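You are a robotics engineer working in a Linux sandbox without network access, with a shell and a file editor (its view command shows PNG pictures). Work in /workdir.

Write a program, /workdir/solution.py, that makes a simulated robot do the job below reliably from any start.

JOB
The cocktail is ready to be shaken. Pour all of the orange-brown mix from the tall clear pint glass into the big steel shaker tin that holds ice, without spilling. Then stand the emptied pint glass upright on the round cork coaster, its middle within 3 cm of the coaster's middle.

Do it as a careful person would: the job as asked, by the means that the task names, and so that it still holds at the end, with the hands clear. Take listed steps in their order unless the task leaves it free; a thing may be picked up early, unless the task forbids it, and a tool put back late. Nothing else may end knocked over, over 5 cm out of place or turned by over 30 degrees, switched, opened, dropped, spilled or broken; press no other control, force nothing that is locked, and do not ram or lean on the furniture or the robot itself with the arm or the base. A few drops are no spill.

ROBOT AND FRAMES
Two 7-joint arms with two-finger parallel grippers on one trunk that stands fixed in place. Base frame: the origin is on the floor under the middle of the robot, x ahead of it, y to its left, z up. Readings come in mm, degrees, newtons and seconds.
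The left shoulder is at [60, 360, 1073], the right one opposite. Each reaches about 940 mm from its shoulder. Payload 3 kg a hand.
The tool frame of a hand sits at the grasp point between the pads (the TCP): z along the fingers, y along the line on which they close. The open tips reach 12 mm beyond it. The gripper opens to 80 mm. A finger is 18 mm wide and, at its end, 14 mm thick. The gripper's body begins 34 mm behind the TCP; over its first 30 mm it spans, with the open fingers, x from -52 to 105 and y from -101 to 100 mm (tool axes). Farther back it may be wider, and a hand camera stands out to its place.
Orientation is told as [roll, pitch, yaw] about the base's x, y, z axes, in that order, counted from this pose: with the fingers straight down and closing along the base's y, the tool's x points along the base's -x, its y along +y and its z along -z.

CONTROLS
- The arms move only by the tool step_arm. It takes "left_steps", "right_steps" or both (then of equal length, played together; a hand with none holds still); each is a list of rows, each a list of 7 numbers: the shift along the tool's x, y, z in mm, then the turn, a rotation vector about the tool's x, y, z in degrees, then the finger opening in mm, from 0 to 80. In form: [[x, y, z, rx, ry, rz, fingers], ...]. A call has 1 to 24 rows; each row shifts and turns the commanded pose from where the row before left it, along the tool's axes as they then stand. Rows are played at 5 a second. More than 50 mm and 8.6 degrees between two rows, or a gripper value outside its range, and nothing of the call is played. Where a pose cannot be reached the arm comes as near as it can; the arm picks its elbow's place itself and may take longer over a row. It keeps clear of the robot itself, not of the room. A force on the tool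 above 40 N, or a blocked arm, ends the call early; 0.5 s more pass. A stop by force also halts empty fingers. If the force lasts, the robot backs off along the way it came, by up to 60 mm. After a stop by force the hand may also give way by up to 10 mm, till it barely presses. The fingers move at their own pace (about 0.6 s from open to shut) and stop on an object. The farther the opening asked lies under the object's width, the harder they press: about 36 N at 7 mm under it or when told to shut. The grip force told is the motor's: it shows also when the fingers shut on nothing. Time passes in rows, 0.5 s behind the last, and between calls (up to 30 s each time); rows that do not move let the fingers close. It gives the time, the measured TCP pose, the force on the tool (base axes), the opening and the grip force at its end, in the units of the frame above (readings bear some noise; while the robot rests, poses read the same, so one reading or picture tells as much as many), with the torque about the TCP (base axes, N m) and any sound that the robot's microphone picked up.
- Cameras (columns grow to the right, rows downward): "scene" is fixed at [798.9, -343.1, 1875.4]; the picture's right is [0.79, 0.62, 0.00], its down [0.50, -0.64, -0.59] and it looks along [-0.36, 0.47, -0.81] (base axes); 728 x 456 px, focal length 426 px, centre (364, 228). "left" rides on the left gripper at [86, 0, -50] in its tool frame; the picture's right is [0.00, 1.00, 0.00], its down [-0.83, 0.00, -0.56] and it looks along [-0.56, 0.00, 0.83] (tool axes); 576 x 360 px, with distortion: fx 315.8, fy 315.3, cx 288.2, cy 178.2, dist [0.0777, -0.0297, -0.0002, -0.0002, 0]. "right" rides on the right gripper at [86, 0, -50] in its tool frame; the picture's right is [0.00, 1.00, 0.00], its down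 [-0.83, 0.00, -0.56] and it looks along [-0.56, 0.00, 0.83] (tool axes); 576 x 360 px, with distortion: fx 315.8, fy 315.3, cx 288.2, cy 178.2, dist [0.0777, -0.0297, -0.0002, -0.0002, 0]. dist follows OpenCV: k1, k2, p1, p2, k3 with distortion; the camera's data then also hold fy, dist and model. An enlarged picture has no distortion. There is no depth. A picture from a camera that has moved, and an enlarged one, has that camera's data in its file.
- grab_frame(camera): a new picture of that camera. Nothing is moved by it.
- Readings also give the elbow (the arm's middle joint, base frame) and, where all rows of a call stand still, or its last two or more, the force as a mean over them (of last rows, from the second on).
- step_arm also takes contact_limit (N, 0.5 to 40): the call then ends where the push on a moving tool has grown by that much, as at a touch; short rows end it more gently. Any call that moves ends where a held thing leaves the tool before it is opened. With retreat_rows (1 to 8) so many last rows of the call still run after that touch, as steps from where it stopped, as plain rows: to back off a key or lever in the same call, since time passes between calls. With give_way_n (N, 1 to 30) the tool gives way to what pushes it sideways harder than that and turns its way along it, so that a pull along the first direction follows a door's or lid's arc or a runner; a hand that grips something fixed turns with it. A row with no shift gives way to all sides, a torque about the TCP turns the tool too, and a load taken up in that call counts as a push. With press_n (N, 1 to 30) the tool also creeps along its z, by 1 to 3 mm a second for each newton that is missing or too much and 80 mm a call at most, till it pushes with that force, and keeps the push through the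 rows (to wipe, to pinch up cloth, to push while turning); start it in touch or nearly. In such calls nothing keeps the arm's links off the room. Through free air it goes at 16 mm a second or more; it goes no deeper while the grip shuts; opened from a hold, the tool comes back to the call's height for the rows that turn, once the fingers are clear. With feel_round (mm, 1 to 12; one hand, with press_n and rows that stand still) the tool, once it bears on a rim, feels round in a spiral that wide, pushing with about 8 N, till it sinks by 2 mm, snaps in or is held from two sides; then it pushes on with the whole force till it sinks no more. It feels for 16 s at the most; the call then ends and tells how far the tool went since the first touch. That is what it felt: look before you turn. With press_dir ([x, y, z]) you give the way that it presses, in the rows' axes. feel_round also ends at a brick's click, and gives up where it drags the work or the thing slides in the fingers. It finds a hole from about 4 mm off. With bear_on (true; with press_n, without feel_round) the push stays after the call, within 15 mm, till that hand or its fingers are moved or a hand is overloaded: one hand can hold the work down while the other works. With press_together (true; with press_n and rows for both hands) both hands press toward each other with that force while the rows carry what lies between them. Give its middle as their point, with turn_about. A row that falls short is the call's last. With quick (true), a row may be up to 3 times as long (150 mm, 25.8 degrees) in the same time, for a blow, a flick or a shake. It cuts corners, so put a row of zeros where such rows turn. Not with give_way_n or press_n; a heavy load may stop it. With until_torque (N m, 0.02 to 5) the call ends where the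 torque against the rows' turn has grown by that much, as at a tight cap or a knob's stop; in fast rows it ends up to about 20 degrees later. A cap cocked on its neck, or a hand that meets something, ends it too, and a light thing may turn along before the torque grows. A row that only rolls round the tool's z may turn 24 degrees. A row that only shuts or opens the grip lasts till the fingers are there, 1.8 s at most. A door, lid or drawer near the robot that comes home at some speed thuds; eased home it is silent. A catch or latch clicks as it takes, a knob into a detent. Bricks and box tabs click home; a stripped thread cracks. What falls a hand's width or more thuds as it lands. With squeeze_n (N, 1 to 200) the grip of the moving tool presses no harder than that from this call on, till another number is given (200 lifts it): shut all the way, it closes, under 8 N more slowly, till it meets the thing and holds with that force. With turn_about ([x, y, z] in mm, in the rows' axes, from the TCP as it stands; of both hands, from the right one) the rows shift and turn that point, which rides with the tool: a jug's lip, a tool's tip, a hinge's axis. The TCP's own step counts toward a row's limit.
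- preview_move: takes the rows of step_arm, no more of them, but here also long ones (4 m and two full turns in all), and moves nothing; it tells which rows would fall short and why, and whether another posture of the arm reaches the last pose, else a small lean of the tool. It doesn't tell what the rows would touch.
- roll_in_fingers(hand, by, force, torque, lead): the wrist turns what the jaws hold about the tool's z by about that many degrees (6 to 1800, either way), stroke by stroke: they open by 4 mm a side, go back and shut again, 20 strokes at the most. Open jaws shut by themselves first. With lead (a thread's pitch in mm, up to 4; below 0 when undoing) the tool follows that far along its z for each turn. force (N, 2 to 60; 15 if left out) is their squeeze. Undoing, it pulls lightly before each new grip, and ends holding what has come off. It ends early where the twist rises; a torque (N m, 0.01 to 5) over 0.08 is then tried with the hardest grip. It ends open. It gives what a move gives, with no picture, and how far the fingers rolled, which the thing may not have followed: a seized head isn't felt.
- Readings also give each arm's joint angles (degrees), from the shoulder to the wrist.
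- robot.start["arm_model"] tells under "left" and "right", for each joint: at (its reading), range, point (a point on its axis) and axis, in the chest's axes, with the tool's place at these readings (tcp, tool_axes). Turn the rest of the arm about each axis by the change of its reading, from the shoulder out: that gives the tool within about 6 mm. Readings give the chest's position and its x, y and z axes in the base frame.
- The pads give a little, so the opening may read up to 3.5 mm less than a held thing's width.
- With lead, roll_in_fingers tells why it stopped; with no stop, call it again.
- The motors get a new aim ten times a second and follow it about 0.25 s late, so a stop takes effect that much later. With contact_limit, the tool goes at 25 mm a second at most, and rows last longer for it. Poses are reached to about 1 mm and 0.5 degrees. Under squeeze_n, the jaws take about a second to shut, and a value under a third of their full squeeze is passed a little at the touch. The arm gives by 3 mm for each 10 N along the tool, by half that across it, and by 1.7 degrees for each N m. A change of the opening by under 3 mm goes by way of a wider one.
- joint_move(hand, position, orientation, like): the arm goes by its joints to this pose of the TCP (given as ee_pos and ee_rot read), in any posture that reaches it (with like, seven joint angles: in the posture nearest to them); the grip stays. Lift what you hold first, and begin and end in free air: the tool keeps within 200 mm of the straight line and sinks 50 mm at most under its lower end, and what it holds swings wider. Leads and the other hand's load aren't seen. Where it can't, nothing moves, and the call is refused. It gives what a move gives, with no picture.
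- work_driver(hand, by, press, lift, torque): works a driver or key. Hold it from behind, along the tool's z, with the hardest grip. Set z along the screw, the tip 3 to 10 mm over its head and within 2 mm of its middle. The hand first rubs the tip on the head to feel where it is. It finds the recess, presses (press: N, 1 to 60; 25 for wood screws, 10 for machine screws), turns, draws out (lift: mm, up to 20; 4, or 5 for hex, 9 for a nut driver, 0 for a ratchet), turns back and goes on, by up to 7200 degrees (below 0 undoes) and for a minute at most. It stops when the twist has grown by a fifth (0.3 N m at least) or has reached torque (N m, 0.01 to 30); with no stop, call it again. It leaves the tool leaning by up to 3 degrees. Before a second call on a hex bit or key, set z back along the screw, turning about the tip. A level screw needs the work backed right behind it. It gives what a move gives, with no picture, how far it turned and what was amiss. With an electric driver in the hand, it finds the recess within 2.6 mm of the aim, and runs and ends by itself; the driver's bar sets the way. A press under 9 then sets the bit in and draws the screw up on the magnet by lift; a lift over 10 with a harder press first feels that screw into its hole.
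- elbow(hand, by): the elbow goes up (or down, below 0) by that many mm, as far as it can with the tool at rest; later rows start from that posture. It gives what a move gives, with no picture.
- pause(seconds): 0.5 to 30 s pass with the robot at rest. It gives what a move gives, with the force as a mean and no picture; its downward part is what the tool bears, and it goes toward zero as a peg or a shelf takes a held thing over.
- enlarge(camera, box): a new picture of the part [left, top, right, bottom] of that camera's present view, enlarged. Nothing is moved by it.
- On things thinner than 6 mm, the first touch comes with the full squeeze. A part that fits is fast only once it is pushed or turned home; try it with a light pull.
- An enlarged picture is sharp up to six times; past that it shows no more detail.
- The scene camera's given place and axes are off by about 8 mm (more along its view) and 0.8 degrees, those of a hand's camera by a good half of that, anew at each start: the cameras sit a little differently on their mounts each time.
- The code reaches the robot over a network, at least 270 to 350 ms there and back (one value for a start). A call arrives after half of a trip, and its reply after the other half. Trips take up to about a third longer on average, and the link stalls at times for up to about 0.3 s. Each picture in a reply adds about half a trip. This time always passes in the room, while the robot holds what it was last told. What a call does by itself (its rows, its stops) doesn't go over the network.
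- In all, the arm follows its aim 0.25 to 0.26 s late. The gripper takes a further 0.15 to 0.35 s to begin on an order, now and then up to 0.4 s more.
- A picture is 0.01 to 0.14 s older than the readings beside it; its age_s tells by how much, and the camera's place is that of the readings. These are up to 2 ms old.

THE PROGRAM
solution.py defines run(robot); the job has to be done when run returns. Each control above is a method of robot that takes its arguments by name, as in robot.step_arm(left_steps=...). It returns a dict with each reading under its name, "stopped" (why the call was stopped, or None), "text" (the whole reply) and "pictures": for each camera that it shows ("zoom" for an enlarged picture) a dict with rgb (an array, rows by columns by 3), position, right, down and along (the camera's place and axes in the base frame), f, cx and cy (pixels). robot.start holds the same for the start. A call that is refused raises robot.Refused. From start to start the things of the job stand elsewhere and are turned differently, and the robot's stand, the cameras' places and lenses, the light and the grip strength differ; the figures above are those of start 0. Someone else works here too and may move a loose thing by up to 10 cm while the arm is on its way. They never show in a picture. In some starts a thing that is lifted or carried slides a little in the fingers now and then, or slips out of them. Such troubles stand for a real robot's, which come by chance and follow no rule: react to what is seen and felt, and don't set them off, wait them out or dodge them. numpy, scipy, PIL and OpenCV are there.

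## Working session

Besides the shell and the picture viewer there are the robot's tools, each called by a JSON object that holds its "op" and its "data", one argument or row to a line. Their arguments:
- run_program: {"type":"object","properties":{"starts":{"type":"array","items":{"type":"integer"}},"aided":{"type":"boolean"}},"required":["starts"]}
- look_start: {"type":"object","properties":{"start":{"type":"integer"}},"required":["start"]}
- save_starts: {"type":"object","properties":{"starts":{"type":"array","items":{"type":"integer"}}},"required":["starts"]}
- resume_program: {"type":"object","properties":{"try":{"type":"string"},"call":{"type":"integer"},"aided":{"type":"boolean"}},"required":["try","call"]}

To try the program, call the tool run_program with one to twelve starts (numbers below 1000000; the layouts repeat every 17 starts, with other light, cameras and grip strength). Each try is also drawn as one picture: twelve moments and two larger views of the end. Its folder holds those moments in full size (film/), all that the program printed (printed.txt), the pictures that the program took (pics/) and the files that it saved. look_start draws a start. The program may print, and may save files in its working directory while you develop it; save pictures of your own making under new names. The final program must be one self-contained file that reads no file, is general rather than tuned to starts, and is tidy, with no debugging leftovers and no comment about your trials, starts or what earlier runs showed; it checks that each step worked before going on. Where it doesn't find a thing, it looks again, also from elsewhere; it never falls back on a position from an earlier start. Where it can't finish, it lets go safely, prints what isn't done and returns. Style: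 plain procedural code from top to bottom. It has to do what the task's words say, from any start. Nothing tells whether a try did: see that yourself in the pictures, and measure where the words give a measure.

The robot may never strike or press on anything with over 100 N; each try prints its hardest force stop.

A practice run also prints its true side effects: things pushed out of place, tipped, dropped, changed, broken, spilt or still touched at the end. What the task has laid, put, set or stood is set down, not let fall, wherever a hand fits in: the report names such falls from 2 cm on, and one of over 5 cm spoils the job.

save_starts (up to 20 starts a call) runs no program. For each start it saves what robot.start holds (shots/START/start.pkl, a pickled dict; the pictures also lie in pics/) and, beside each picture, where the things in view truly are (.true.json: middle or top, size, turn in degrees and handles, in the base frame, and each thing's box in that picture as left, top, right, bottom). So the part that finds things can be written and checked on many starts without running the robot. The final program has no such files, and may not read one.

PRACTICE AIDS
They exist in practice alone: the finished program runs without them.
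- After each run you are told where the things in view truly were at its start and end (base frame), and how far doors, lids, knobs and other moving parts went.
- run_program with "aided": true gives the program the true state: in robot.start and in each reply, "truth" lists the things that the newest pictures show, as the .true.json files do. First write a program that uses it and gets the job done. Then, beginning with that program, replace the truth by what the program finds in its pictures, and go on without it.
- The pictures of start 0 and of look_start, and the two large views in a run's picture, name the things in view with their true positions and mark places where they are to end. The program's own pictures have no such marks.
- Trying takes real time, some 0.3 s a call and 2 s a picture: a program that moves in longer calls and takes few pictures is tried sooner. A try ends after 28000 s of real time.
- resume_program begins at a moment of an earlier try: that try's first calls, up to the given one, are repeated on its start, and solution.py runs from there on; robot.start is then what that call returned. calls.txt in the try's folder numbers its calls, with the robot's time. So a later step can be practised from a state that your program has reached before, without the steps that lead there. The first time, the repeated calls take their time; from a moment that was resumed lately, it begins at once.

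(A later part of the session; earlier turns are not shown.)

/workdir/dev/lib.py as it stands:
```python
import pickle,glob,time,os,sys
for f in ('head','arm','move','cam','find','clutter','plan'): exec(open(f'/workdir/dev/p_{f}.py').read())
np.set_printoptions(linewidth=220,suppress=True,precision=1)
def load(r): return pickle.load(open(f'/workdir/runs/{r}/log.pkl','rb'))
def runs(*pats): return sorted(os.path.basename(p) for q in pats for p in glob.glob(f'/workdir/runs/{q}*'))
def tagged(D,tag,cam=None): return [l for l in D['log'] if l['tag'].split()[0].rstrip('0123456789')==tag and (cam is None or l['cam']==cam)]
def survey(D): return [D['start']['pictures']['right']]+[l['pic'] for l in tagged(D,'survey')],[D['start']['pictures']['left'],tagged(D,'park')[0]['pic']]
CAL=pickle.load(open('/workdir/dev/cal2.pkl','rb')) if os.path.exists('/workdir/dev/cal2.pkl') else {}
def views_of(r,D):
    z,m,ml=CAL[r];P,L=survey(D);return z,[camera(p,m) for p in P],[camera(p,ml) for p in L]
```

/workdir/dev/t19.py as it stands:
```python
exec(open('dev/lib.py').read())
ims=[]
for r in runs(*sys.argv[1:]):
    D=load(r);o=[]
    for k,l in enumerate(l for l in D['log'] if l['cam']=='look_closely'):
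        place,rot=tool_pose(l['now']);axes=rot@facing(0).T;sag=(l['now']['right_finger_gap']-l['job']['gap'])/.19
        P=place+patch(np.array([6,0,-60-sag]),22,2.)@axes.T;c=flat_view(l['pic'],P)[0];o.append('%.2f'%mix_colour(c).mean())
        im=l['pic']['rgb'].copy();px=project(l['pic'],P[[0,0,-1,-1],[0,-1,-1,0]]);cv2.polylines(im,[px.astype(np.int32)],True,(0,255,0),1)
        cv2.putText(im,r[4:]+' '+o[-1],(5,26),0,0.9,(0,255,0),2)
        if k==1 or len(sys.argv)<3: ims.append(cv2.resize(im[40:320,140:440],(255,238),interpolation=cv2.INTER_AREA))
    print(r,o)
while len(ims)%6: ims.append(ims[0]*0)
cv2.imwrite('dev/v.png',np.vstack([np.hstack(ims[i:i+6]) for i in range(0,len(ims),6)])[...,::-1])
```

View /workdir/runs/018_start121/film.png

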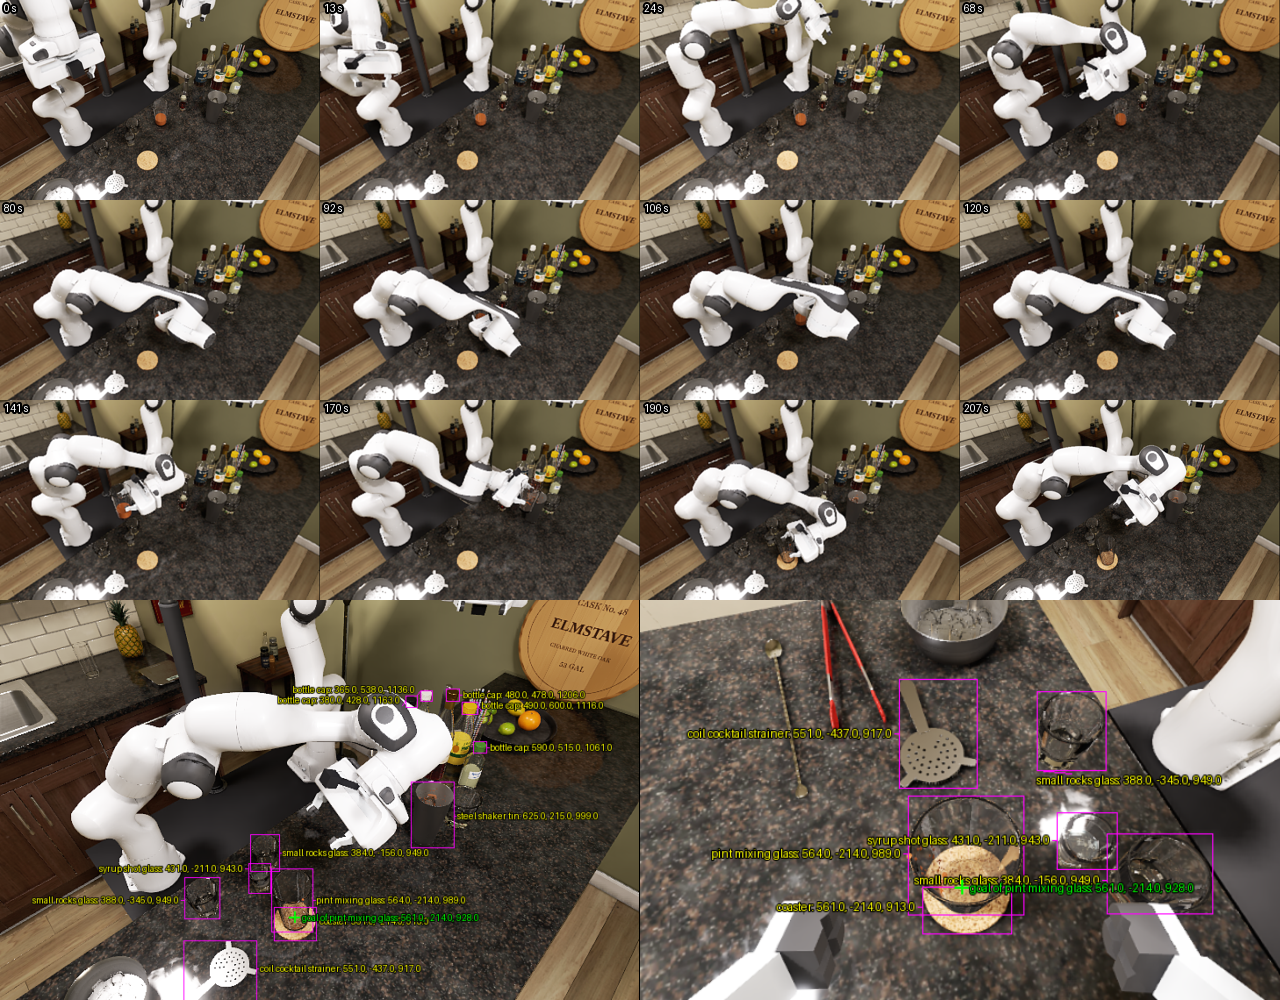

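{"op": "run_program", "data": {
  "starts": [122,124,125,109,110,111,112,113]
}}

```text
start 122: the program ran to its end; ended at 181 s after 65 calls; force stops 0; side effects: none; picture: runs/019_start122/film.png
truly, at the start (base frame, mm): pint mixing glass middle [660.0, 104.0, 983.0], turned -63.0 degrees; steel shaker tin middle [675.0, 265.0, 999.0], turned 90.0 degrees; coaster middle [607.0, -216.0, 913.0], turned -109.0 degrees; bottle cap middle [430.0, 478.0, 1163.0], turned 68.0 degrees; bottle cap middle [530.0, 528.0, 1206.0], turned 60.0 degrees; ice cube middle [667.0, 269.0, 1049.0], turned 173.0 degrees; ice cube middle [657.0, 242.0, 1040.0], turned -134.0 degrees; ice cube middle [647.0, 265.0, 1034.0], turned -155.0 degrees; ice cube middle [659.0, 290.0, 1034.0], turned 122.0 degrees; ice cube middle [659.0, 243.0, 1018.0], turned -45.0 degrees; ice cube middle [681.0, 269.0, 1029.0], turned 40.0 degrees; ice cube middle [701.0, 268.0, 1019.0], turned 52.0 degrees; ice cube middle [689.0, 243.0, 1008.0], turned -48.0 degrees
truly, at the end (base frame, mm): pint mixing glass middle [605.0, -214.0, 989.0], turned 94.0 degrees; steel shaker tin middle [675.0, 265.0, 999.0], turned 90.0 degrees; coaster middle [607.0, -216.0, 913.0], turned -109.0 degrees; bottle cap middle [530.0, 528.0, 1206.0], turned 60.0 degrees; bottle cap middle [430.0, 478.0, 1163.0], turned 68.0 degrees; syrup shot glass middle [481.0, -161.0, 943.0], turned 62.0 degrees; small rocks glass middle [434.0, -106.0, 949.0], turned 102.0 degrees; bottle cap middle [415.0, 588.0, 1136.0], turned 75.0 degrees; coil cocktail strainer middle [601.0, -387.0, 917.0], turned -89.0 degrees; small rocks glass middle [438.0, -295.0, 949.0], turned 120.0 degrees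; bottle cap middle [540.0, 650.0, 1116.0], turned 70.0 degrees; ice cube middle [657.0, 242.0, 1040.0], turned -133.0 degrees; bottle cap middle [640.0, 565.0, 1061.0], turned 65.0 degrees; red bitter bottle middle [530.0, 528.0, 1061.0], turned 60.0 degrees; ice cube middle [689.0, 243.0, 1008.0], turned -49.0 degrees; ice cube middle [647.0, 265.0, 1034.0], turned -155.0 degrees
The mix is in the tin and the glass stands on the coaster.

start 124: the program ran to its end; ended at 187 s after 66 calls; force stops 0; side effects: none; picture: runs/019_start124/film.png
truly, at the start (base frame, mm): pint mixing glass middle [701.0, 15.0, 983.0], turned -95.0 degrees; steel shaker tin middle [725.0, 215.0, 999.0], turned 90.0 degrees; coaster middle [733.0, -125.0, 913.0], turned 156.0 degrees; bottle cap middle [480.0, 428.0, 1163.0], turned 68.0 degrees; bottle cap middle [580.0, 478.0, 1206.0], turned 60.0 degrees; bottle cap middle [465.0, 538.0, 1136.0], turned 75.0 degrees; steel jigger middle [462.0, 298.0, 971.0], turned 90.0 degrees; tall dark rum bottle middle [480.0, 428.0, 1040.0], turned 68.0 degrees; small rocks glass middle [484.0, -156.0, 949.0], turned 102.0 degrees; syrup shot glass middle [531.0, -211.0, 943.0], turned 62.0 degrees; ice cube middle [717.0, 220.0, 1049.0], turned 173.0 degrees
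truly, at the end (base frame, mm): pint mixing glass middle [733.0, -124.0, 989.0], turned -92.0 degrees; steel shaker tin middle [725.0, 215.0, 999.0], turned 90.0 degrees; coaster middle [733.0, -125.0, 913.0], turned 156.0 degrees; bottle cap middle [580.0, 478.0, 1206.0], turned 60.0 degrees; bottle cap middle [480.0, 428.0, 1163.0], turned 68.0 degrees; bottle cap middle [465.0, 538.0, 1136.0], turned 75.0 degrees; syrup shot glass middle [531.0, -211.0, 943.0], turned 62.0 degrees; coil cocktail strainer middle [651.0, -437.0, 917.0], turned -89.0 degrees; bottle cap middle [590.0, 600.0, 1116.0], turned 70.0 degrees; small rocks glass middle [484.0, -156.0, 949.0], turned 102.0 degrees; small rocks glass middle [488.0, -345.0, 949.0], turned 120.0 degrees; ice cube middle [707.0, 192.0, 1040.0], turned -133.0 degrees; red bitter bottle middle [580.0, 478.0, 1061.0], turned 60.0 degrees; bottle cap middle [690.0, 515.0, 1061.0], turned 65.0 degrees; ice cube middle [739.0, 193.0, 1008.0], turned -48.0 degrees; tall dark rum bottle middle [480.0, 428.0, 1040.0], turned 68.0 degrees
The mix is in the tin and the glass stands on the coaster.

start 125: the program ran to its end; ended at 160 s after 60 calls; force stops 0; side effects: none; picture: runs/019_start125/film.png
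truly, at the start (base frame, mm): pint mixing glass middle [447.0, 50.0, 983.0], turned -174.0 degrees; steel shaker tin middle [675.0, 215.0, 999.0], turned 90.0 degrees; coaster middle [612.0, -123.0, 913.0], turned -18.0 degrees; bottle cap middle [430.0, 428.0, 1163.0], turned 68.0 degrees; bottle cap middle [530.0, 478.0, 1206.0], turned 60.0 degrees; small rocks glass middle [434.0, -156.0, 949.0], turned 102.0 degrees
truly, at the end (base frame, mm): pint mixing glass middle [614.0, -125.0, 989.0], turned -47.0 degrees; steel shaker tin middle [675.0, 215.0, 999.0], turned 90.0 degrees; coaster middle [612.0, -123.0, 913.0], turned -18.0 degrees; syrup shot glass middle [481.0, -211.0, 943.0], turned 62.0 degrees; small rocks glass middle [434.0, -156.0, 949.0], turned 102.0 degrees; coil cocktail strainer middle [601.0, -437.0, 917.0], turned -89.0 degrees; small rocks glass middle [438.0, -345.0, 949.0], turned 120.0 degrees; ice cube middle [657.0, 192.0, 1040.0], turned -133.0 degrees; ice cube middle [689.0, 193.0, 1008.0], turned -48.0 degrees; red bitter bottle middle [530.0, 478.0, 1061.0], turned 60.0 degrees; ice cube middle [667.0, 220.0, 1049.0], turned 172.0 degrees; ice cube middle [647.0, 215.0, 1034.0], turned -155.0 degrees; ice cube middle [681.0, 219.0, 1029.0], turned 42.0 degrees; ice cube middle [701.0, 219.0, 1019.0], turned 53.0 degrees
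The mix is in the tin and the glass stands on the coaster.

start 109: the program ran to its end; ended at 153 s after 59 calls; force stops 0; side effects: none; picture: runs/019_start109/film.png
truly, at the start (base frame, mm): pint mixing glass middle [407.0, -36.0, 983.0], turned 44.0 degrees; steel shaker tin middle [675.0, 215.0, 999.0], turned 90.0 degrees; coaster middle [645.0, -204.0, 913.0], turned 166.0 degrees; bottle cap middle [430.0, 428.0, 1163.0], turned 68.0 degrees; ice cube middle [667.0, 219.0, 1049.0], turned 173.0 degrees; ice cube middle [657.0, 192.0, 1040.0], turned -134.0 degrees; ice cube middle [647.0, 215.0, 1034.0], turned -155.0 degrees; ice cube middle [659.0, 240.0, 1034.0], turned 122.0 degrees; ice cube middle [681.0, 219.0, 1029.0], turned 40.0 degrees; steel jigger middle [412.0, 297.0, 971.0], turned 90.0 degrees; small rocks glass middle [434.0, -156.0, 949.0], turned 102.0 degrees; syrup shot glass middle [481.0, -211.0, 943.0], turned 62.0 degrees; ice cube middle [701.0, 218.0, 1019.0], turned 52.0 degrees; ice cube middle [689.0, 193.0, 1008.0], turned -48.0 degrees; ice cube middle [688.0, 239.0, 1009.0], turned 69.0 degrees; lime shot glass middle [466.0, 214.0, 943.0], turned 60.0 degrees
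truly, at the end (base frame, mm): pint mixing glass middle [645.0, -205.0, 989.0], turned -30.0 degrees; steel shaker tin middle [675.0, 215.0, 999.0], turned 90.0 degrees; coaster middle [645.0, -204.0, 913.0], turned 166.0 degrees; syrup shot glass middle [481.0, -211.0, 943.0], turned 62.0 degrees; small rocks glass middle [434.0, -156.0, 949.0], turned 102.0 degrees; ice cube middle [657.0, 192.0, 1040.0], turned -133.0 degrees; ice cube middle [689.0, 193.0, 1008.0], turned -48.0 degrees; ice cube middle [667.0, 220.0, 1049.0], turned 171.0 degrees; ice cube middle [647.0, 215.0, 1034.0], turned -155.0 degrees; ice cube middle [681.0, 219.0, 1029.0], turned 43.0 degrees; ice cube middle [701.0, 219.0, 1019.0], turned 53.0 degrees; coil cocktail strainer middle [601.0, -437.0, 917.0], turned -89.0 degrees; small rocks glass middle [438.0, -345.0, 949.0], turned 120.0 degrees; red bitter shot glass middle [505.0, 161.0, 943.0], turned 82.0 degrees
truly, parts that move: glass cabinet drawer slides from 0 (shut) to 475 (open) mm: 0 at the start, 0 to 0 on the way, 0 at the end
The mix is in the tin and the glass stands on the coaster.

start 110: the program ran to its end; ended at 157 s after 59 calls; force stops 0; side effects: none; picture: runs/019_start110/film.png
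truly, at the start (base frame, mm): pint mixing glass middle [522.0, -34.0, 983.0], turned -101.0 degrees; steel shaker tin middle [675.0, 215.0, 999.0], turned 90.0 degrees; coaster middle [599.0, -193.0, 913.0], turned -117.0 degrees; bottle cap middle [430.0, 428.0, 1163.0], turned 68.0 degrees
truly, at the end (base frame, mm): pint mixing glass middle [598.0, -195.0, 989.0], turned -159.0 degrees; steel shaker tin middle [675.0, 215.0, 999.0], turned 90.0 degrees; coaster middle [599.0, -193.0, 913.0], turned -117.0 degrees; bottle cap middle [530.0, 478.0, 1206.0], turned 60.0 degrees; bottle cap middle [430.0, 428.0, 1163.0], turned 68.0 degrees; syrup shot glass middle [481.0, -211.0, 943.0], turned 62.0 degrees; small rocks glass middle [434.0, -156.0, 949.0], turned 102.0 degrees; bottle cap middle [415.0, 538.0, 1136.0], turned 75.0 degrees; ice cube middle [657.0, 192.0, 1040.0], turned -133.0 degrees; bottle cap middle [540.0, 600.0, 1116.0], turned 70.0 degrees; ice cube middle [647.0, 215.0, 1034.0], turned -155.0 degrees; ice cube middle [689.0, 193.0, 1008.0], turned -48.0 degrees; ice cube middle [666.0, 222.0, 1048.0], turned 171.0 degrees; small rocks glass middle [438.0, -345.0, 949.0], turned 120.0 degrees; ice cube middle [681.0, 219.0, 1029.0], turned 43.0 degrees; ice cube middle [701.0, 219.0, 1019.0], turned 53.0 degrees
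The mix is in the tin and the glass stands on the coaster.

start 111: the program ran to its end; ended at 166 s after 63 calls; force stops 0; side effects: none; picture: runs/019_start111/film.png
truly, at the start (base frame, mm): pint mixing glass middle [437.0, 42.0, 983.0], turned 34.0 degrees; steel shaker tin middle [675.0, 215.0, 999.0], turned 90.0 degrees; coaster middle [595.0, 26.0, 913.0], turned 34.0 degrees; bottle cap middle [430.0, 428.0, 1163.0], turned 68.0 degrees; bottle cap middle [530.0, 478.0, 1206.0], turned 60.0 degrees; bottle cap middle [415.0, 538.0, 1136.0], turned 75.0 degrees; tall dark rum bottle middle [430.0, 428.0, 1040.0], turned 68.0 degrees
truly, at the end (base frame, mm): pint mixing glass middle [591.0, 22.0, 989.0], turned 174.0 degrees; steel shaker tin middle [675.0, 215.0, 999.0], turned 90.0 degrees; coaster middle [595.0, 27.0, 913.0], turned 34.0 degrees; bottle cap middle [530.0, 478.0, 1206.0], turned 60.0 degrees; ice cube middle [657.0, 192.0, 1040.0], turned -133.0 degrees; ice cube middle [667.0, 220.0, 1049.0], turned 172.0 degrees; bottle cap middle [430.0, 428.0, 1163.0], turned 68.0 degrees; ice cube middle [647.0, 215.0, 1034.0], turned -155.0 degrees; ice cube middle [689.0, 193.0, 1008.0], turned -48.0 degrees; ice cube middle [681.0, 219.0, 1029.0], turned 42.0 degrees; ice cube middle [701.0, 219.0, 1019.0], turned 53.0 degrees; ice cube middle [675.0, 214.0, 1007.0], turned 44.0 degrees; ice cube middle [660.0, 241.0, 1034.0], turned 118.0 degrees; bottle cap middle [415.0, 538.0, 1136.0], turned 75.0 degrees; red bitter shot glass middle [505.0, 161.0, 943.0], turned 82.0 degrees; bottle cap middle [540.0, 600.0, 1116.0], turned 70.0 degrees
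The mix is in the tin and the glass stands on the coaster.

start 112: the program ran to its end; ended at 194 s after 69 calls; force stops 0; side effects: none; picture: runs/019_start112/film.png
truly, at the start (base frame, mm): pint mixing glass middle [607.0, 92.0, 983.0], turned -170.0 degrees; steel shaker tin middle [675.0, 215.0, 999.0], turned 90.0 degrees; coaster middle [572.0, -54.0, 913.0], turned -111.0 degrees; bottle cap middle [430.0, 428.0, 1163.0], turned 68.0 degrees; bottle cap middle [530.0, 478.0, 1206.0], turned 60.0 degrees; bottle cap middle [415.0, 538.0, 1136.0], turned 75.0 degrees; ice cube middle [667.0, 220.0, 1049.0], turned 173.0 degrees; ice cube middle [647.0, 215.0, 1034.0], turned -155.0 degrees; ice cube middle [657.0, 192.0, 1040.0], turned -134.0 degrees; ice cube middle [659.0, 241.0, 1034.0], turned 122.0 degrees; syrup shot glass middle [481.0, -211.0, 943.0], turned 62.0 degrees; small rocks glass middle [434.0, -156.0, 949.0], turned 102.0 degrees; steel jigger middle [412.0, 298.0, 971.0], turned 90.0 degrees; tall dark rum bottle middle [430.0, 428.0, 1040.0], turned 68.0 degrees; ice cube middle [681.0, 219.0, 1029.0], turned 40.0 degrees
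truly, at the end (base frame, mm): pint mixing glass middle [570.0, -53.0, 989.0], turned 54.0 degrees; steel shaker tin middle [675.0, 215.0, 999.0], turned 90.0 degrees; coaster middle [573.0, -54.0, 913.0], turned -111.0 degrees; bottle cap middle [530.0, 478.0, 1206.0], turned 60.0 degrees; bottle cap middle [430.0, 428.0, 1163.0], turned 68.0 degrees; ice cube middle [657.0, 192.0, 1040.0], turned -133.0 degrees; small rocks glass middle [434.0, -156.0, 949.0], turned 102.0 degrees; red bitter shot glass middle [505.0, 161.0, 943.0], turned 82.0 degrees; ice cube middle [689.0, 193.0, 1008.0], turned -48.0 degrees; bottle cap middle [415.0, 538.0, 1136.0], turned 75.0 degrees; syrup shot glass middle [481.0, -211.0, 943.0], turned 62.0 degrees; lime shot glass middle [466.0, 214.0, 943.0], turned 60.0 degrees; bottle cap middle [540.0, 600.0, 1116.0], turned 70.0 degrees; steel jigger middle [412.0, 298.0, 971.0], turned 90.0 degrees; bottle cap middle [640.0, 515.0, 1061.0], turned 65.0 degrees; red bitter bottle middle [530.0, 478.0, 1061.0], turned 60.0 degrees
The mix is in the tin and the glass stands on the coaster.

start 113: the program ran to its end; ended at 158 s after 60 calls; force stops 0; side effects: none; picture: runs/019_start113/film.png
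truly, at the start (base frame, mm): pint mixing glass middle [459.0, 52.0, 983.0], turned -12.0 degrees; steel shaker tin middle [725.0, 165.0, 999.0], turned 90.0 degrees; coaster middle [700.0, -144.0, 913.0], turned -119.0 degrees; bottle cap middle [480.0, 378.0, 1163.0], turned 68.0 degrees; bottle cap middle [580.0, 428.0, 1206.0], turned 60.0 degrees; bottle cap middle [465.0, 488.0, 1136.0], turned 75.0 degrees; tall dark rum bottle middle [480.0, 378.0, 1040.0], turned 68.0 degrees; small rocks glass middle [484.0, -206.0, 949.0], turned 102.0 degrees; steel jigger middle [462.0, 248.0, 971.0], turned 90.0 degrees
truly, at the end (base frame, mm): pint mixing glass middle [699.0, -144.0, 989.0], turned 90.0 degrees; steel shaker tin middle [725.0, 165.0, 999.0], turned 90.0 degrees; coaster middle [700.0, -144.0, 913.0], turned -119.0 degrees; bottle cap middle [580.0, 428.0, 1206.0], turned 60.0 degrees; bottle cap middle [480.0, 378.0, 1163.0], turned 68.0 degrees; syrup shot glass middle [531.0, -261.0, 943.0], turned 62.0 degrees; small rocks glass middle [484.0, -206.0, 949.0], turned 102.0 degrees; coil cocktail strainer middle [651.0, -487.0, 917.0], turned -89.0 degrees; ice cube middle [707.0, 142.0, 1040.0], turned -133.0 degrees; small rocks glass middle [488.0, -395.0, 949.0], turned 120.0 degrees; ice cube middle [739.0, 143.0, 1008.0], turned -48.0 degrees; ice cube middle [717.0, 169.0, 1049.0], turned 172.0 degrees; ice cube middle [697.0, 165.0, 1034.0], turned -155.0 degrees; ice cube middle [731.0, 169.0, 1029.0], turned 42.0 degrees; bottle cap middle [690.0, 465.0, 1061.0], turned 65.0 degrees; ice cube middle [751.0, 169.0, 1019.0], turned 53.0 degrees
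The mix is in the tin and the glass stands on the coaster.
```

```bash
cd /workdir; python3 dev/brief.py 019
```

```text
start109 g0.81 t1.11 c0.83 H(300,32) R32 g0.88 r1.03 e[-0.27,-0.28,-0.84] <75.8> t0.88 r1.26 mix t0.81 r1.23 empty H(250,24) <75.1> R18 c0.5 touch g0.72 c0.66
start110 g0.64 t0.97 c0.85 H(290,24) R24 g0.8 r0.96 e[-0.88,-1.24,0.47] <75.4> t0.75 r1.28 mix t0.73 r1.2 empty H(250,13) R13 c0.52 touch g0.53 c0.82
start111 g0.81 t0.82 c0.91 H(315,32) R32 g0.97 r1.13 e[0.8,-0.81,0.28] <75.7> t0.67 r1.4 mix t0.71 t0.91 <74.2> r1.36 empty H(100,38) R23 <73.7> c0.44 touch g0.78 c0.72
start112 g0.69 t1.04 c0.91 H(60,32) R32 g0.96 r1.03 e[0.01,0.12,-0.21] <75.7> <76.5> <77.2> t0.78 r1.26 mix t0.76 r1.33 empty H(290,20) <76.6> R20 c0.16 NO_coaster_below c0.94 H(290,20) R20 touch g0.7 c0.78
start113 g0.83 t0.9 c0.86 H(325,32) R32 g0.95 r0.98 e[-0.51,-0.67,0.13] <75.0> t0.68 r1.24 mix t0.68 r1.15 empty H(95,29) R29 c0.49 touch g0.84 c0.69
start122 g0.55 t1.0 c0.85 H(65,32) R32 g0.84 r1.07 e[-0.5,1.96,-1.33] <75.6> t0.69 r1.41 mix t0.66 r1.33 empty H(240,12) R-2 R2 c0.54 touch g0.82 c0.74
start124 g0.64 t0.82 c0.84 H(75,30) R30 g0.91 r1.1 e[-0.48,0.39,0.26] <75.6> t0.51 r1.36 mix t0.54 t0.85 r1.23 empty H(90,24) R24 c0.52 touch g0.85 c0.77
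start125 g0.85 t1.06 c0.84 H(320,32) R32 g0.96 r0.96 e[-0.24,-0.41,0.13] <75.9> t0.83 r1.37 mix t0.78 r1.21 empty H(110,38) R38 c0.26 touch <79.7> g0.97 c0.71
```

```bash
cd /workdir; for s in 111 124; do echo $s; grep -E "find tin|fit_rim|look_for|carry" runs/019_start$s/log.txt | cut -c1-150; done; echo 122; grep -E "headings|room|approach|reachable" runs/019_start122/log.txt | cut -c1-200; cat dev/t18.py; python3 dev/t19.py 018 019
```

```text
111
 29.4 find tin -> [[674.0, 214.0, 909.92], 0.82]
 68.0 look_for  -> True gap 80.2 err [1.26, -3.15, 1.08] F [0.8, -0.3, -1.0] q [63, -24, 3, 137, -67, 56, -81] None
 74.7 fit_rim [438.0, 42.0, 1056.92] -> [[435.9, 42.7, 1056.92], 1.13]
 93.3 carry_to_tin  -> 371.08 gap 75.4 err [-0.96, -0.75, -3.02] F [-0.3, -0.9, -4.5] q [41, 17, -5, 98, -126, 31, -46] None
 93.3 find tin -> [[672.0, 216.0, 909.92], 0.67]
 93.3 look_for  -> True gap 75.4 err [-0.96, -0.75, -3.02] F [-0.3, -0.9, -4.5] q [41, 17, -5, 98, -126, 31, -46] None
 99.0 fit_rim [676.24, 170.53, 1163.56] -> [[674.87, 170.27, 1163.56], 1.4]
100.8 find tin -> [[722.0, 96.0, 909.92], 0.71]
103.2 find tin -> [[674.0, 216.0, 909.92], 0.91]
105.5 look_for  -> True gap 75.4 err [-0.03, -1.43, 1.3] F [0.1, 0.4, -4.9] q [52, 25, -12, 97, -123, 40, -102] None
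115.8 fit_rim [677.87, 171.44, 1163.03] -> [[677.26, 170.96, 1163.64], 1.36]
165.0 look_for  -> True gap 80.1 err [0.55, -0.08, -1.12] F [0.4, 0.5, -1.1] q [20, 50, -19, 36, 71, 124, 75] None
165.0 look_for  -> True gap 80.1 err [0.55, -0.08, -1.12] F [0.4, 0.5, -1.1] q [20, 50, -19, 36, 71, 124, 75] None
124
 28.6 find tin -> [[726.0, 214.0, 910.34], 0.82]
 76.5 look_for  -> True gap 80.0 err [0.14, -0.1, 1.86] F [-0.6, -0.4, -0.1] q [9, 33, 2, 66, 58, 90, 81] None
 83.3 fit_rim [702.0, 14.0, 1057.34] -> [[701.3, 15.4, 1057.34], 1.1]
112.8 carry_to_tin  -> 368.76 gap 75.6 err [-1.97, -0.75, 0.26] F [-0.5, -0.2, -4.6] q [2, 28, 40, 91, -130, 41, -61] None
112.8 find tin -> [[724.0, 216.0, 910.34], 0.51]
112.8 look_for  -> True gap 75.6 err [-1.97, -0.75, 0.26] F [-0.5, -0.2, -4.6] q [2, 28, 40, 91, -130, 41, -61] None
118.4 fit_rim [725.95, 171.39, 1164.28] -> [[726.64, 171.5, 1164.28], 1.36]
120.2 find tin -> [[672.0, 146.0, 910.34], 0.54]
122.7 find tin -> [[726.0, 216.0, 910.34], 0.85]
125.1 look_for  -> True gap 75.6 err [-1.24, 1.12, 1.09] F [-0.1, -0.7, -4.3] q [18, 33, 28, 89, -130, 50, -114] None
134.9 fit_rim [725.94, 171.24, 1163.07] -> [[726.63, 171.35, 1163.07], 1.23]
186.1 look_for  -> True gap 79.9 err [-1.43, 0.03, 1.06] F [0.3, -0.6, -0.1] q [2, 52, -15, 32, 72, 114, 83] None
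186.1 look_for  -> True gap 79.9 err [-1.43, 0.03, 1.06] F [0.3, -0.6, -0.1] q [2, 52, -15, 32, 72, 114, 83] None
122
headings [(65, 32), (60, 32), (55, 32), (50, 32), (70, 29)]
 61.6 reachable  -> True gap 79.8 err [1.83, 3.5, 2.21] F [-0.8, 0.5, 1.1] q [54, -48, 2, 140, -57, 58, -106] None
room [31.68, 35.85] [14.0, 26.0, 7.2, 76.7, 58.6, 76.3, 83.0]
 78.4 approach bearing 38 -> 102.51 gap 79.8 err [0.44, -0.0, 0.67] F [1.5, 0.0, 0.2] q [14, 26, 7, 77, 59, 76, 83] None
101.8 reachable  -> True gap 75.6 err [0.5, 1.46, -0.53] F [0.3, -1.0, -3.7] q [10, 31, 18, 82, 83, 73, 69] None
headings [(240, 12), (245, 5), (250, -1)]
140.6 reachable  -> True gap 75.6 err [-1.79, 2.38, -0.03] F [0.2, 0.2, -3.3] q [12, 26, 34, 91, -128, 39, -59] None
room [-2.34, 31.71] [33.2, 54.4, 15.7, 41.8, -87.2, 147.3, -74.4]
150.2 reachable  -> True gap 75.6 err [-0.85, 2.86, -0.53] F [0.2, -0.4, -3.7] q [33, 54, 16, 42, -87, 147, -74] None
room [2.07, 35.25] [30.5, 46.4, 19.1, 55.1, -83.1, 143.9, -67.5]
153.0 approach bearing 15 -> 259.78 gap 75.6 err [-0.58, 2.8, -0.43] F [0.1, -0.4, -3.8] q [30, 46, 19, 55, -83, 144, -68] None
exec(open('dev/lib.py').read())
for r in runs(*sys.argv[1:]):
    D=load(r);job=D['job'];tree=obstacles(job);arm=job['arm']
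    for poses,joints,res,tin in D['room'][:3]:
        print(r,res,np.array(joints));q=np.array(joints)
        h=np.degrees(np.arctan2(poses[-1][1][1,2],poses[-1][1][0,2]));print(' plan',posture(arm,poses[-1],h))
        for p in poses:
            q=solve_arm(arm,p,q)
            if q is None: print(' none');break
            m,rad=arm_balls(arm,q);d,k=tree.query(m);j=np.argmin(d-rad);print('  ',q,'room %.0f ball %d'%(d[j]-rad[j]-6,j),m[j],tree.data[k[j]],'floor %.0f'%((m[:10,2]-rad[:10]).min()-910))
018_start121 ['0.78', '0.00']
019_start109 ['0.54', '0.01']
019_start110 ['0.74', '0.01']
019_start111 ['0.64', '0.01']
019_start112 ['0.72', '0.00']
019_start113 ['0.53', '0.00']
019_start122 ['0.60', '0.00']
019_start124 ['0.41', '0.00']
019_start125 ['0.50', '0.00']
```

View /workdir/dev/v.png

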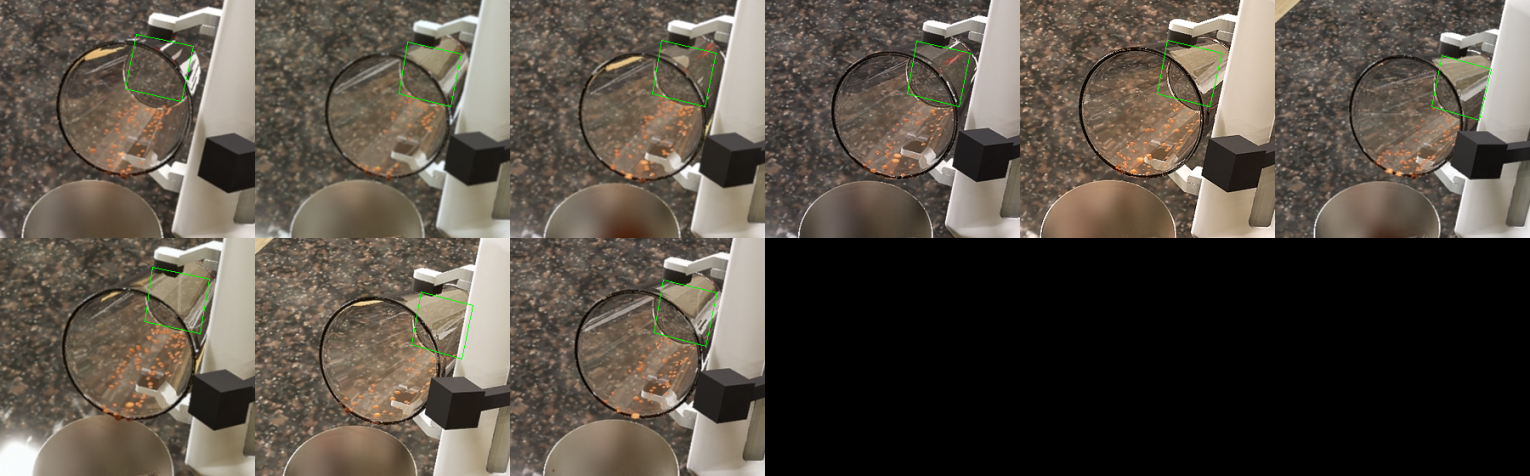

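```bash
cd /workdir; python3 dev/t18.py 019_start122; cat > dev/t20.py <<'E'
exec(open('dev/lib.py').read())
ims=[]
for r in runs(*sys.argv[1:]):
    D=load(r);job=D['job'];C=job['clutter'];S=1.6
    im=np.full((int(1200/S),int(800/S),3),255,np.uint8)
    def px(p): return int((p[0]-200)/S),int((600-p[1])/S)
    for p in C[np.argsort(C[:,2])]:
        h=(p[2]-job['counter'])/320;c=cv2.applyColorMap(np.uint8([[h*255]]),cv2.COLORMAP_JET)[0,0].tolist();cv2.circle(im,px(p),2,c,-1)
    for n,rad in(('tin',48),('coaster',50)): cv2.circle(im,px(job[n]),int(rad/S),(0,0,0),2)
    g=D['log'][0]['job']['glass'];cv2.circle(im,px(g),int(43/S),(0,128,255),2)
    cv2.putText(im,r[4:],(5,26),0,0.9,(0,128,0),2);ims.append(im)
while len(ims)%4: ims.append(ims[0]*0)
cv2.imwrite('dev/v.png',np.vstack([np.hstack(ims[i:i+4]) for i in range(0,len(ims),4)]))
E
python3 dev/t20.py 019
```

```text
019_start122 (np.float64(31.68487207585906), np.float64(35.846886233785824)) [14.  26.   7.2 76.7 58.6 76.3 83. ]
 plan [17.6 44.8  7.1 84.8 89.5 76.4 50.6]
   [14.  26.   7.2 76.9 58.6 76.3 83.2] room 193 ball 16 [ 606.   -33.5 1230.5] [ 468. -126. 1090.] floor 336
   [ 9.3 33.  11.8 87.7 74.4 73.7 62.5] room 132 ball 18 [ 613.8  -68.5 1102.8] [ 468. -126. 1090.] floor 167
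   [ 6.7 39.9 14.9 87.9 82.5 77.3 53.6] room 111 ball 37 [ 747.7    6.3 1038.5] [720. 120. 970.] floor 88
   [ 7.1 45.4 14.5 86.7 82.4 77.  49.4] room 80 ball 37 [747.7   6.4 982.6] [732.  96. 930.] floor 32
   [11.1 46.9 16.2 84.5 84.3 72.4 50. ] room 34 ball 37 [735.8  60.1 982.6] [726. 108. 950.] floor 32
   [11.  45.8 16.3 84.8 84.3 72.4 50.8] room 40 ball 37 [735.7  60.1 993.6] [726. 108. 950.] floor 43
019_start122 (np.float64(-2.3389922299064736), np.float64(31.70560873929483)) [ 33.2  54.4  15.7  41.8 -87.2 147.3 -74.4]
 plan [ 30.1  47.8   5.   76.5 -56.2 127.2 -40.6]
   [ 32.9  54.2  15.6  42.  -87.1 147.3 -74.1] room 97 ball 3 [ 463.8  -32.9 1211.3] [ 462. -126. 1090.] floor 201
   [ 22.5  51.8  27.9  55.8 -68.6 139.9 -46.8] room 76 ball 40 [ 556.5  -77.9 1099.2] [ 468. -126. 1090.] floor 173
   [ 24.4  56.9  24.2  58.1 -72.9 142.4 -46.8] room 38 ball 3 [ 474.5  -49.4 1144.1] [ 468. -126. 1090.] floor 94
   [ 24.2  61.8  24.4  57.2 -71.2 140.3 -42.2] room 10 ball 2 [ 480.6  -92.  1156.4] [ 468. -126. 1090.] floor 38
   [ 15.5  52.4  27.2  74.9 -67.4 135.6 -35.1] room -2 ball 3 [ 477.   -96.6 1134. ] [ 468. -126. 1090.] floor 38
   [ 15.4  51.4  27.3  75.1 -67.6 136.  -35.9] room 4 ball 3 [ 475.3  -96.9 1141.9] [ 468. -126. 1090.] floor 49
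019_start122 (np.float64(2.0651042000222617), np.float64(35.25350798269034)) [ 30.5  46.4  19.1  55.1 -83.1 143.9 -67.5]
 plan [ 30.5  44.6   5.3  82.3 -58.5 123.1 -40.5]
   [ 30.2  46.1  19.1  55.6 -83.  143.7 -67.4] room 114 ball 3 [ 443.2  -40.7 1236.8] [ 456. -126. 1090.] floor 214
   [ 21.3  46.3  27.9  65.5 -67.1 134.9 -45.7] room 64 ball 40 [ 544.7  -82.7 1099.2] [ 468. -126. 1090.] floor 173
   [ 23.6  51.7  24.2  67.3 -71.8 137.9 -44.9] room 43 ball 3 [ 458.   -53.3 1157.5] [ 456. -126. 1090.] floor 94
   [ 23.5  56.7  24.1  66.5 -70.3 135.8 -40.4] room 21 ball 3 [ 464.9  -51.5 1118.7] [ 450.  -84. 1050.] floor 38
   [ 16.3  48.7  25.6  81.  -68.2 131.  -35.7] room 2 ball 3 [ 461.7  -97.7 1140.7] [ 462. -126. 1090.] floor 38
   [ 16.2  47.7  25.7  81.2 -68.3 131.4 -36.6] room 6 ball 40 [ 533.3 -145.1  999.6] [ 504. -150.  990.] floor 49
Still running in the background as job /tmp/bash_jobs.1000/acfeeba7e830 (pid 4481).
```

View /workdir/dev/v.png

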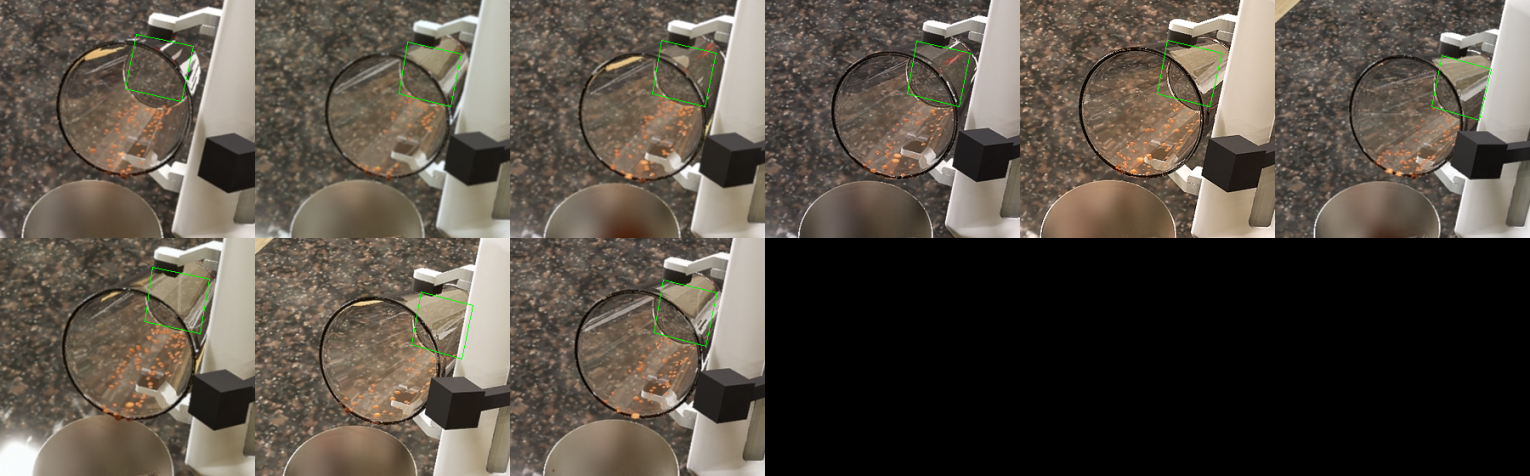

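```bash
kill -- -$(cat /tmp/bash_jobs.1000/acfeeba7e830/pid); cd /workdir; cat > dev/t20.py <<'E'
exec(open('dev/lib.py').read())
ims=[]
for r in runs(*sys.argv[1:]):
    D=load(r);job=D['job'];C=job['clutter'];S=2
    H=np.zeros((201,201));np.maximum.at(H,(np.round((600-C[:,1])/6).astype(int).clip(0,200),np.round(C[:,0]/6).astype(int).clip(0,200)),C[:,2]-job['counter'])
    im=cv2.applyColorMap((H/330*255).astype(np.uint8),cv2.COLORMAP_JET);im[H==0]=255;im=cv2.resize(im,None,fx=3,fy=3,interpolation=cv2.INTER_NEAREST)
    def px(p): return int(p[0]/S),int((600-p[1])/S)
    for n,rad in(('tin',48),('coaster',50)): cv2.circle(im,px(job[n]),int(rad/S),(0,0,0),2)
    g=D['log'][0]['job']['glass'];cv2.circle(im,px(g),int(43/S),(0,128,255),2)
    im=im[:,140:540].copy();cv2.putText(im,r[4:],(5,26),0,0.9,(0,128,0),2);ims.append(im)
while len(ims)%4: ims.append(ims[0]*0)
cv2.imwrite('dev/v.png',np.vstack([np.hstack(ims[i:i+4]) for i in range(0,len(ims),4)]))
E
timeout 100 python3 dev/t20.py 019
```

```text
(no output)
```

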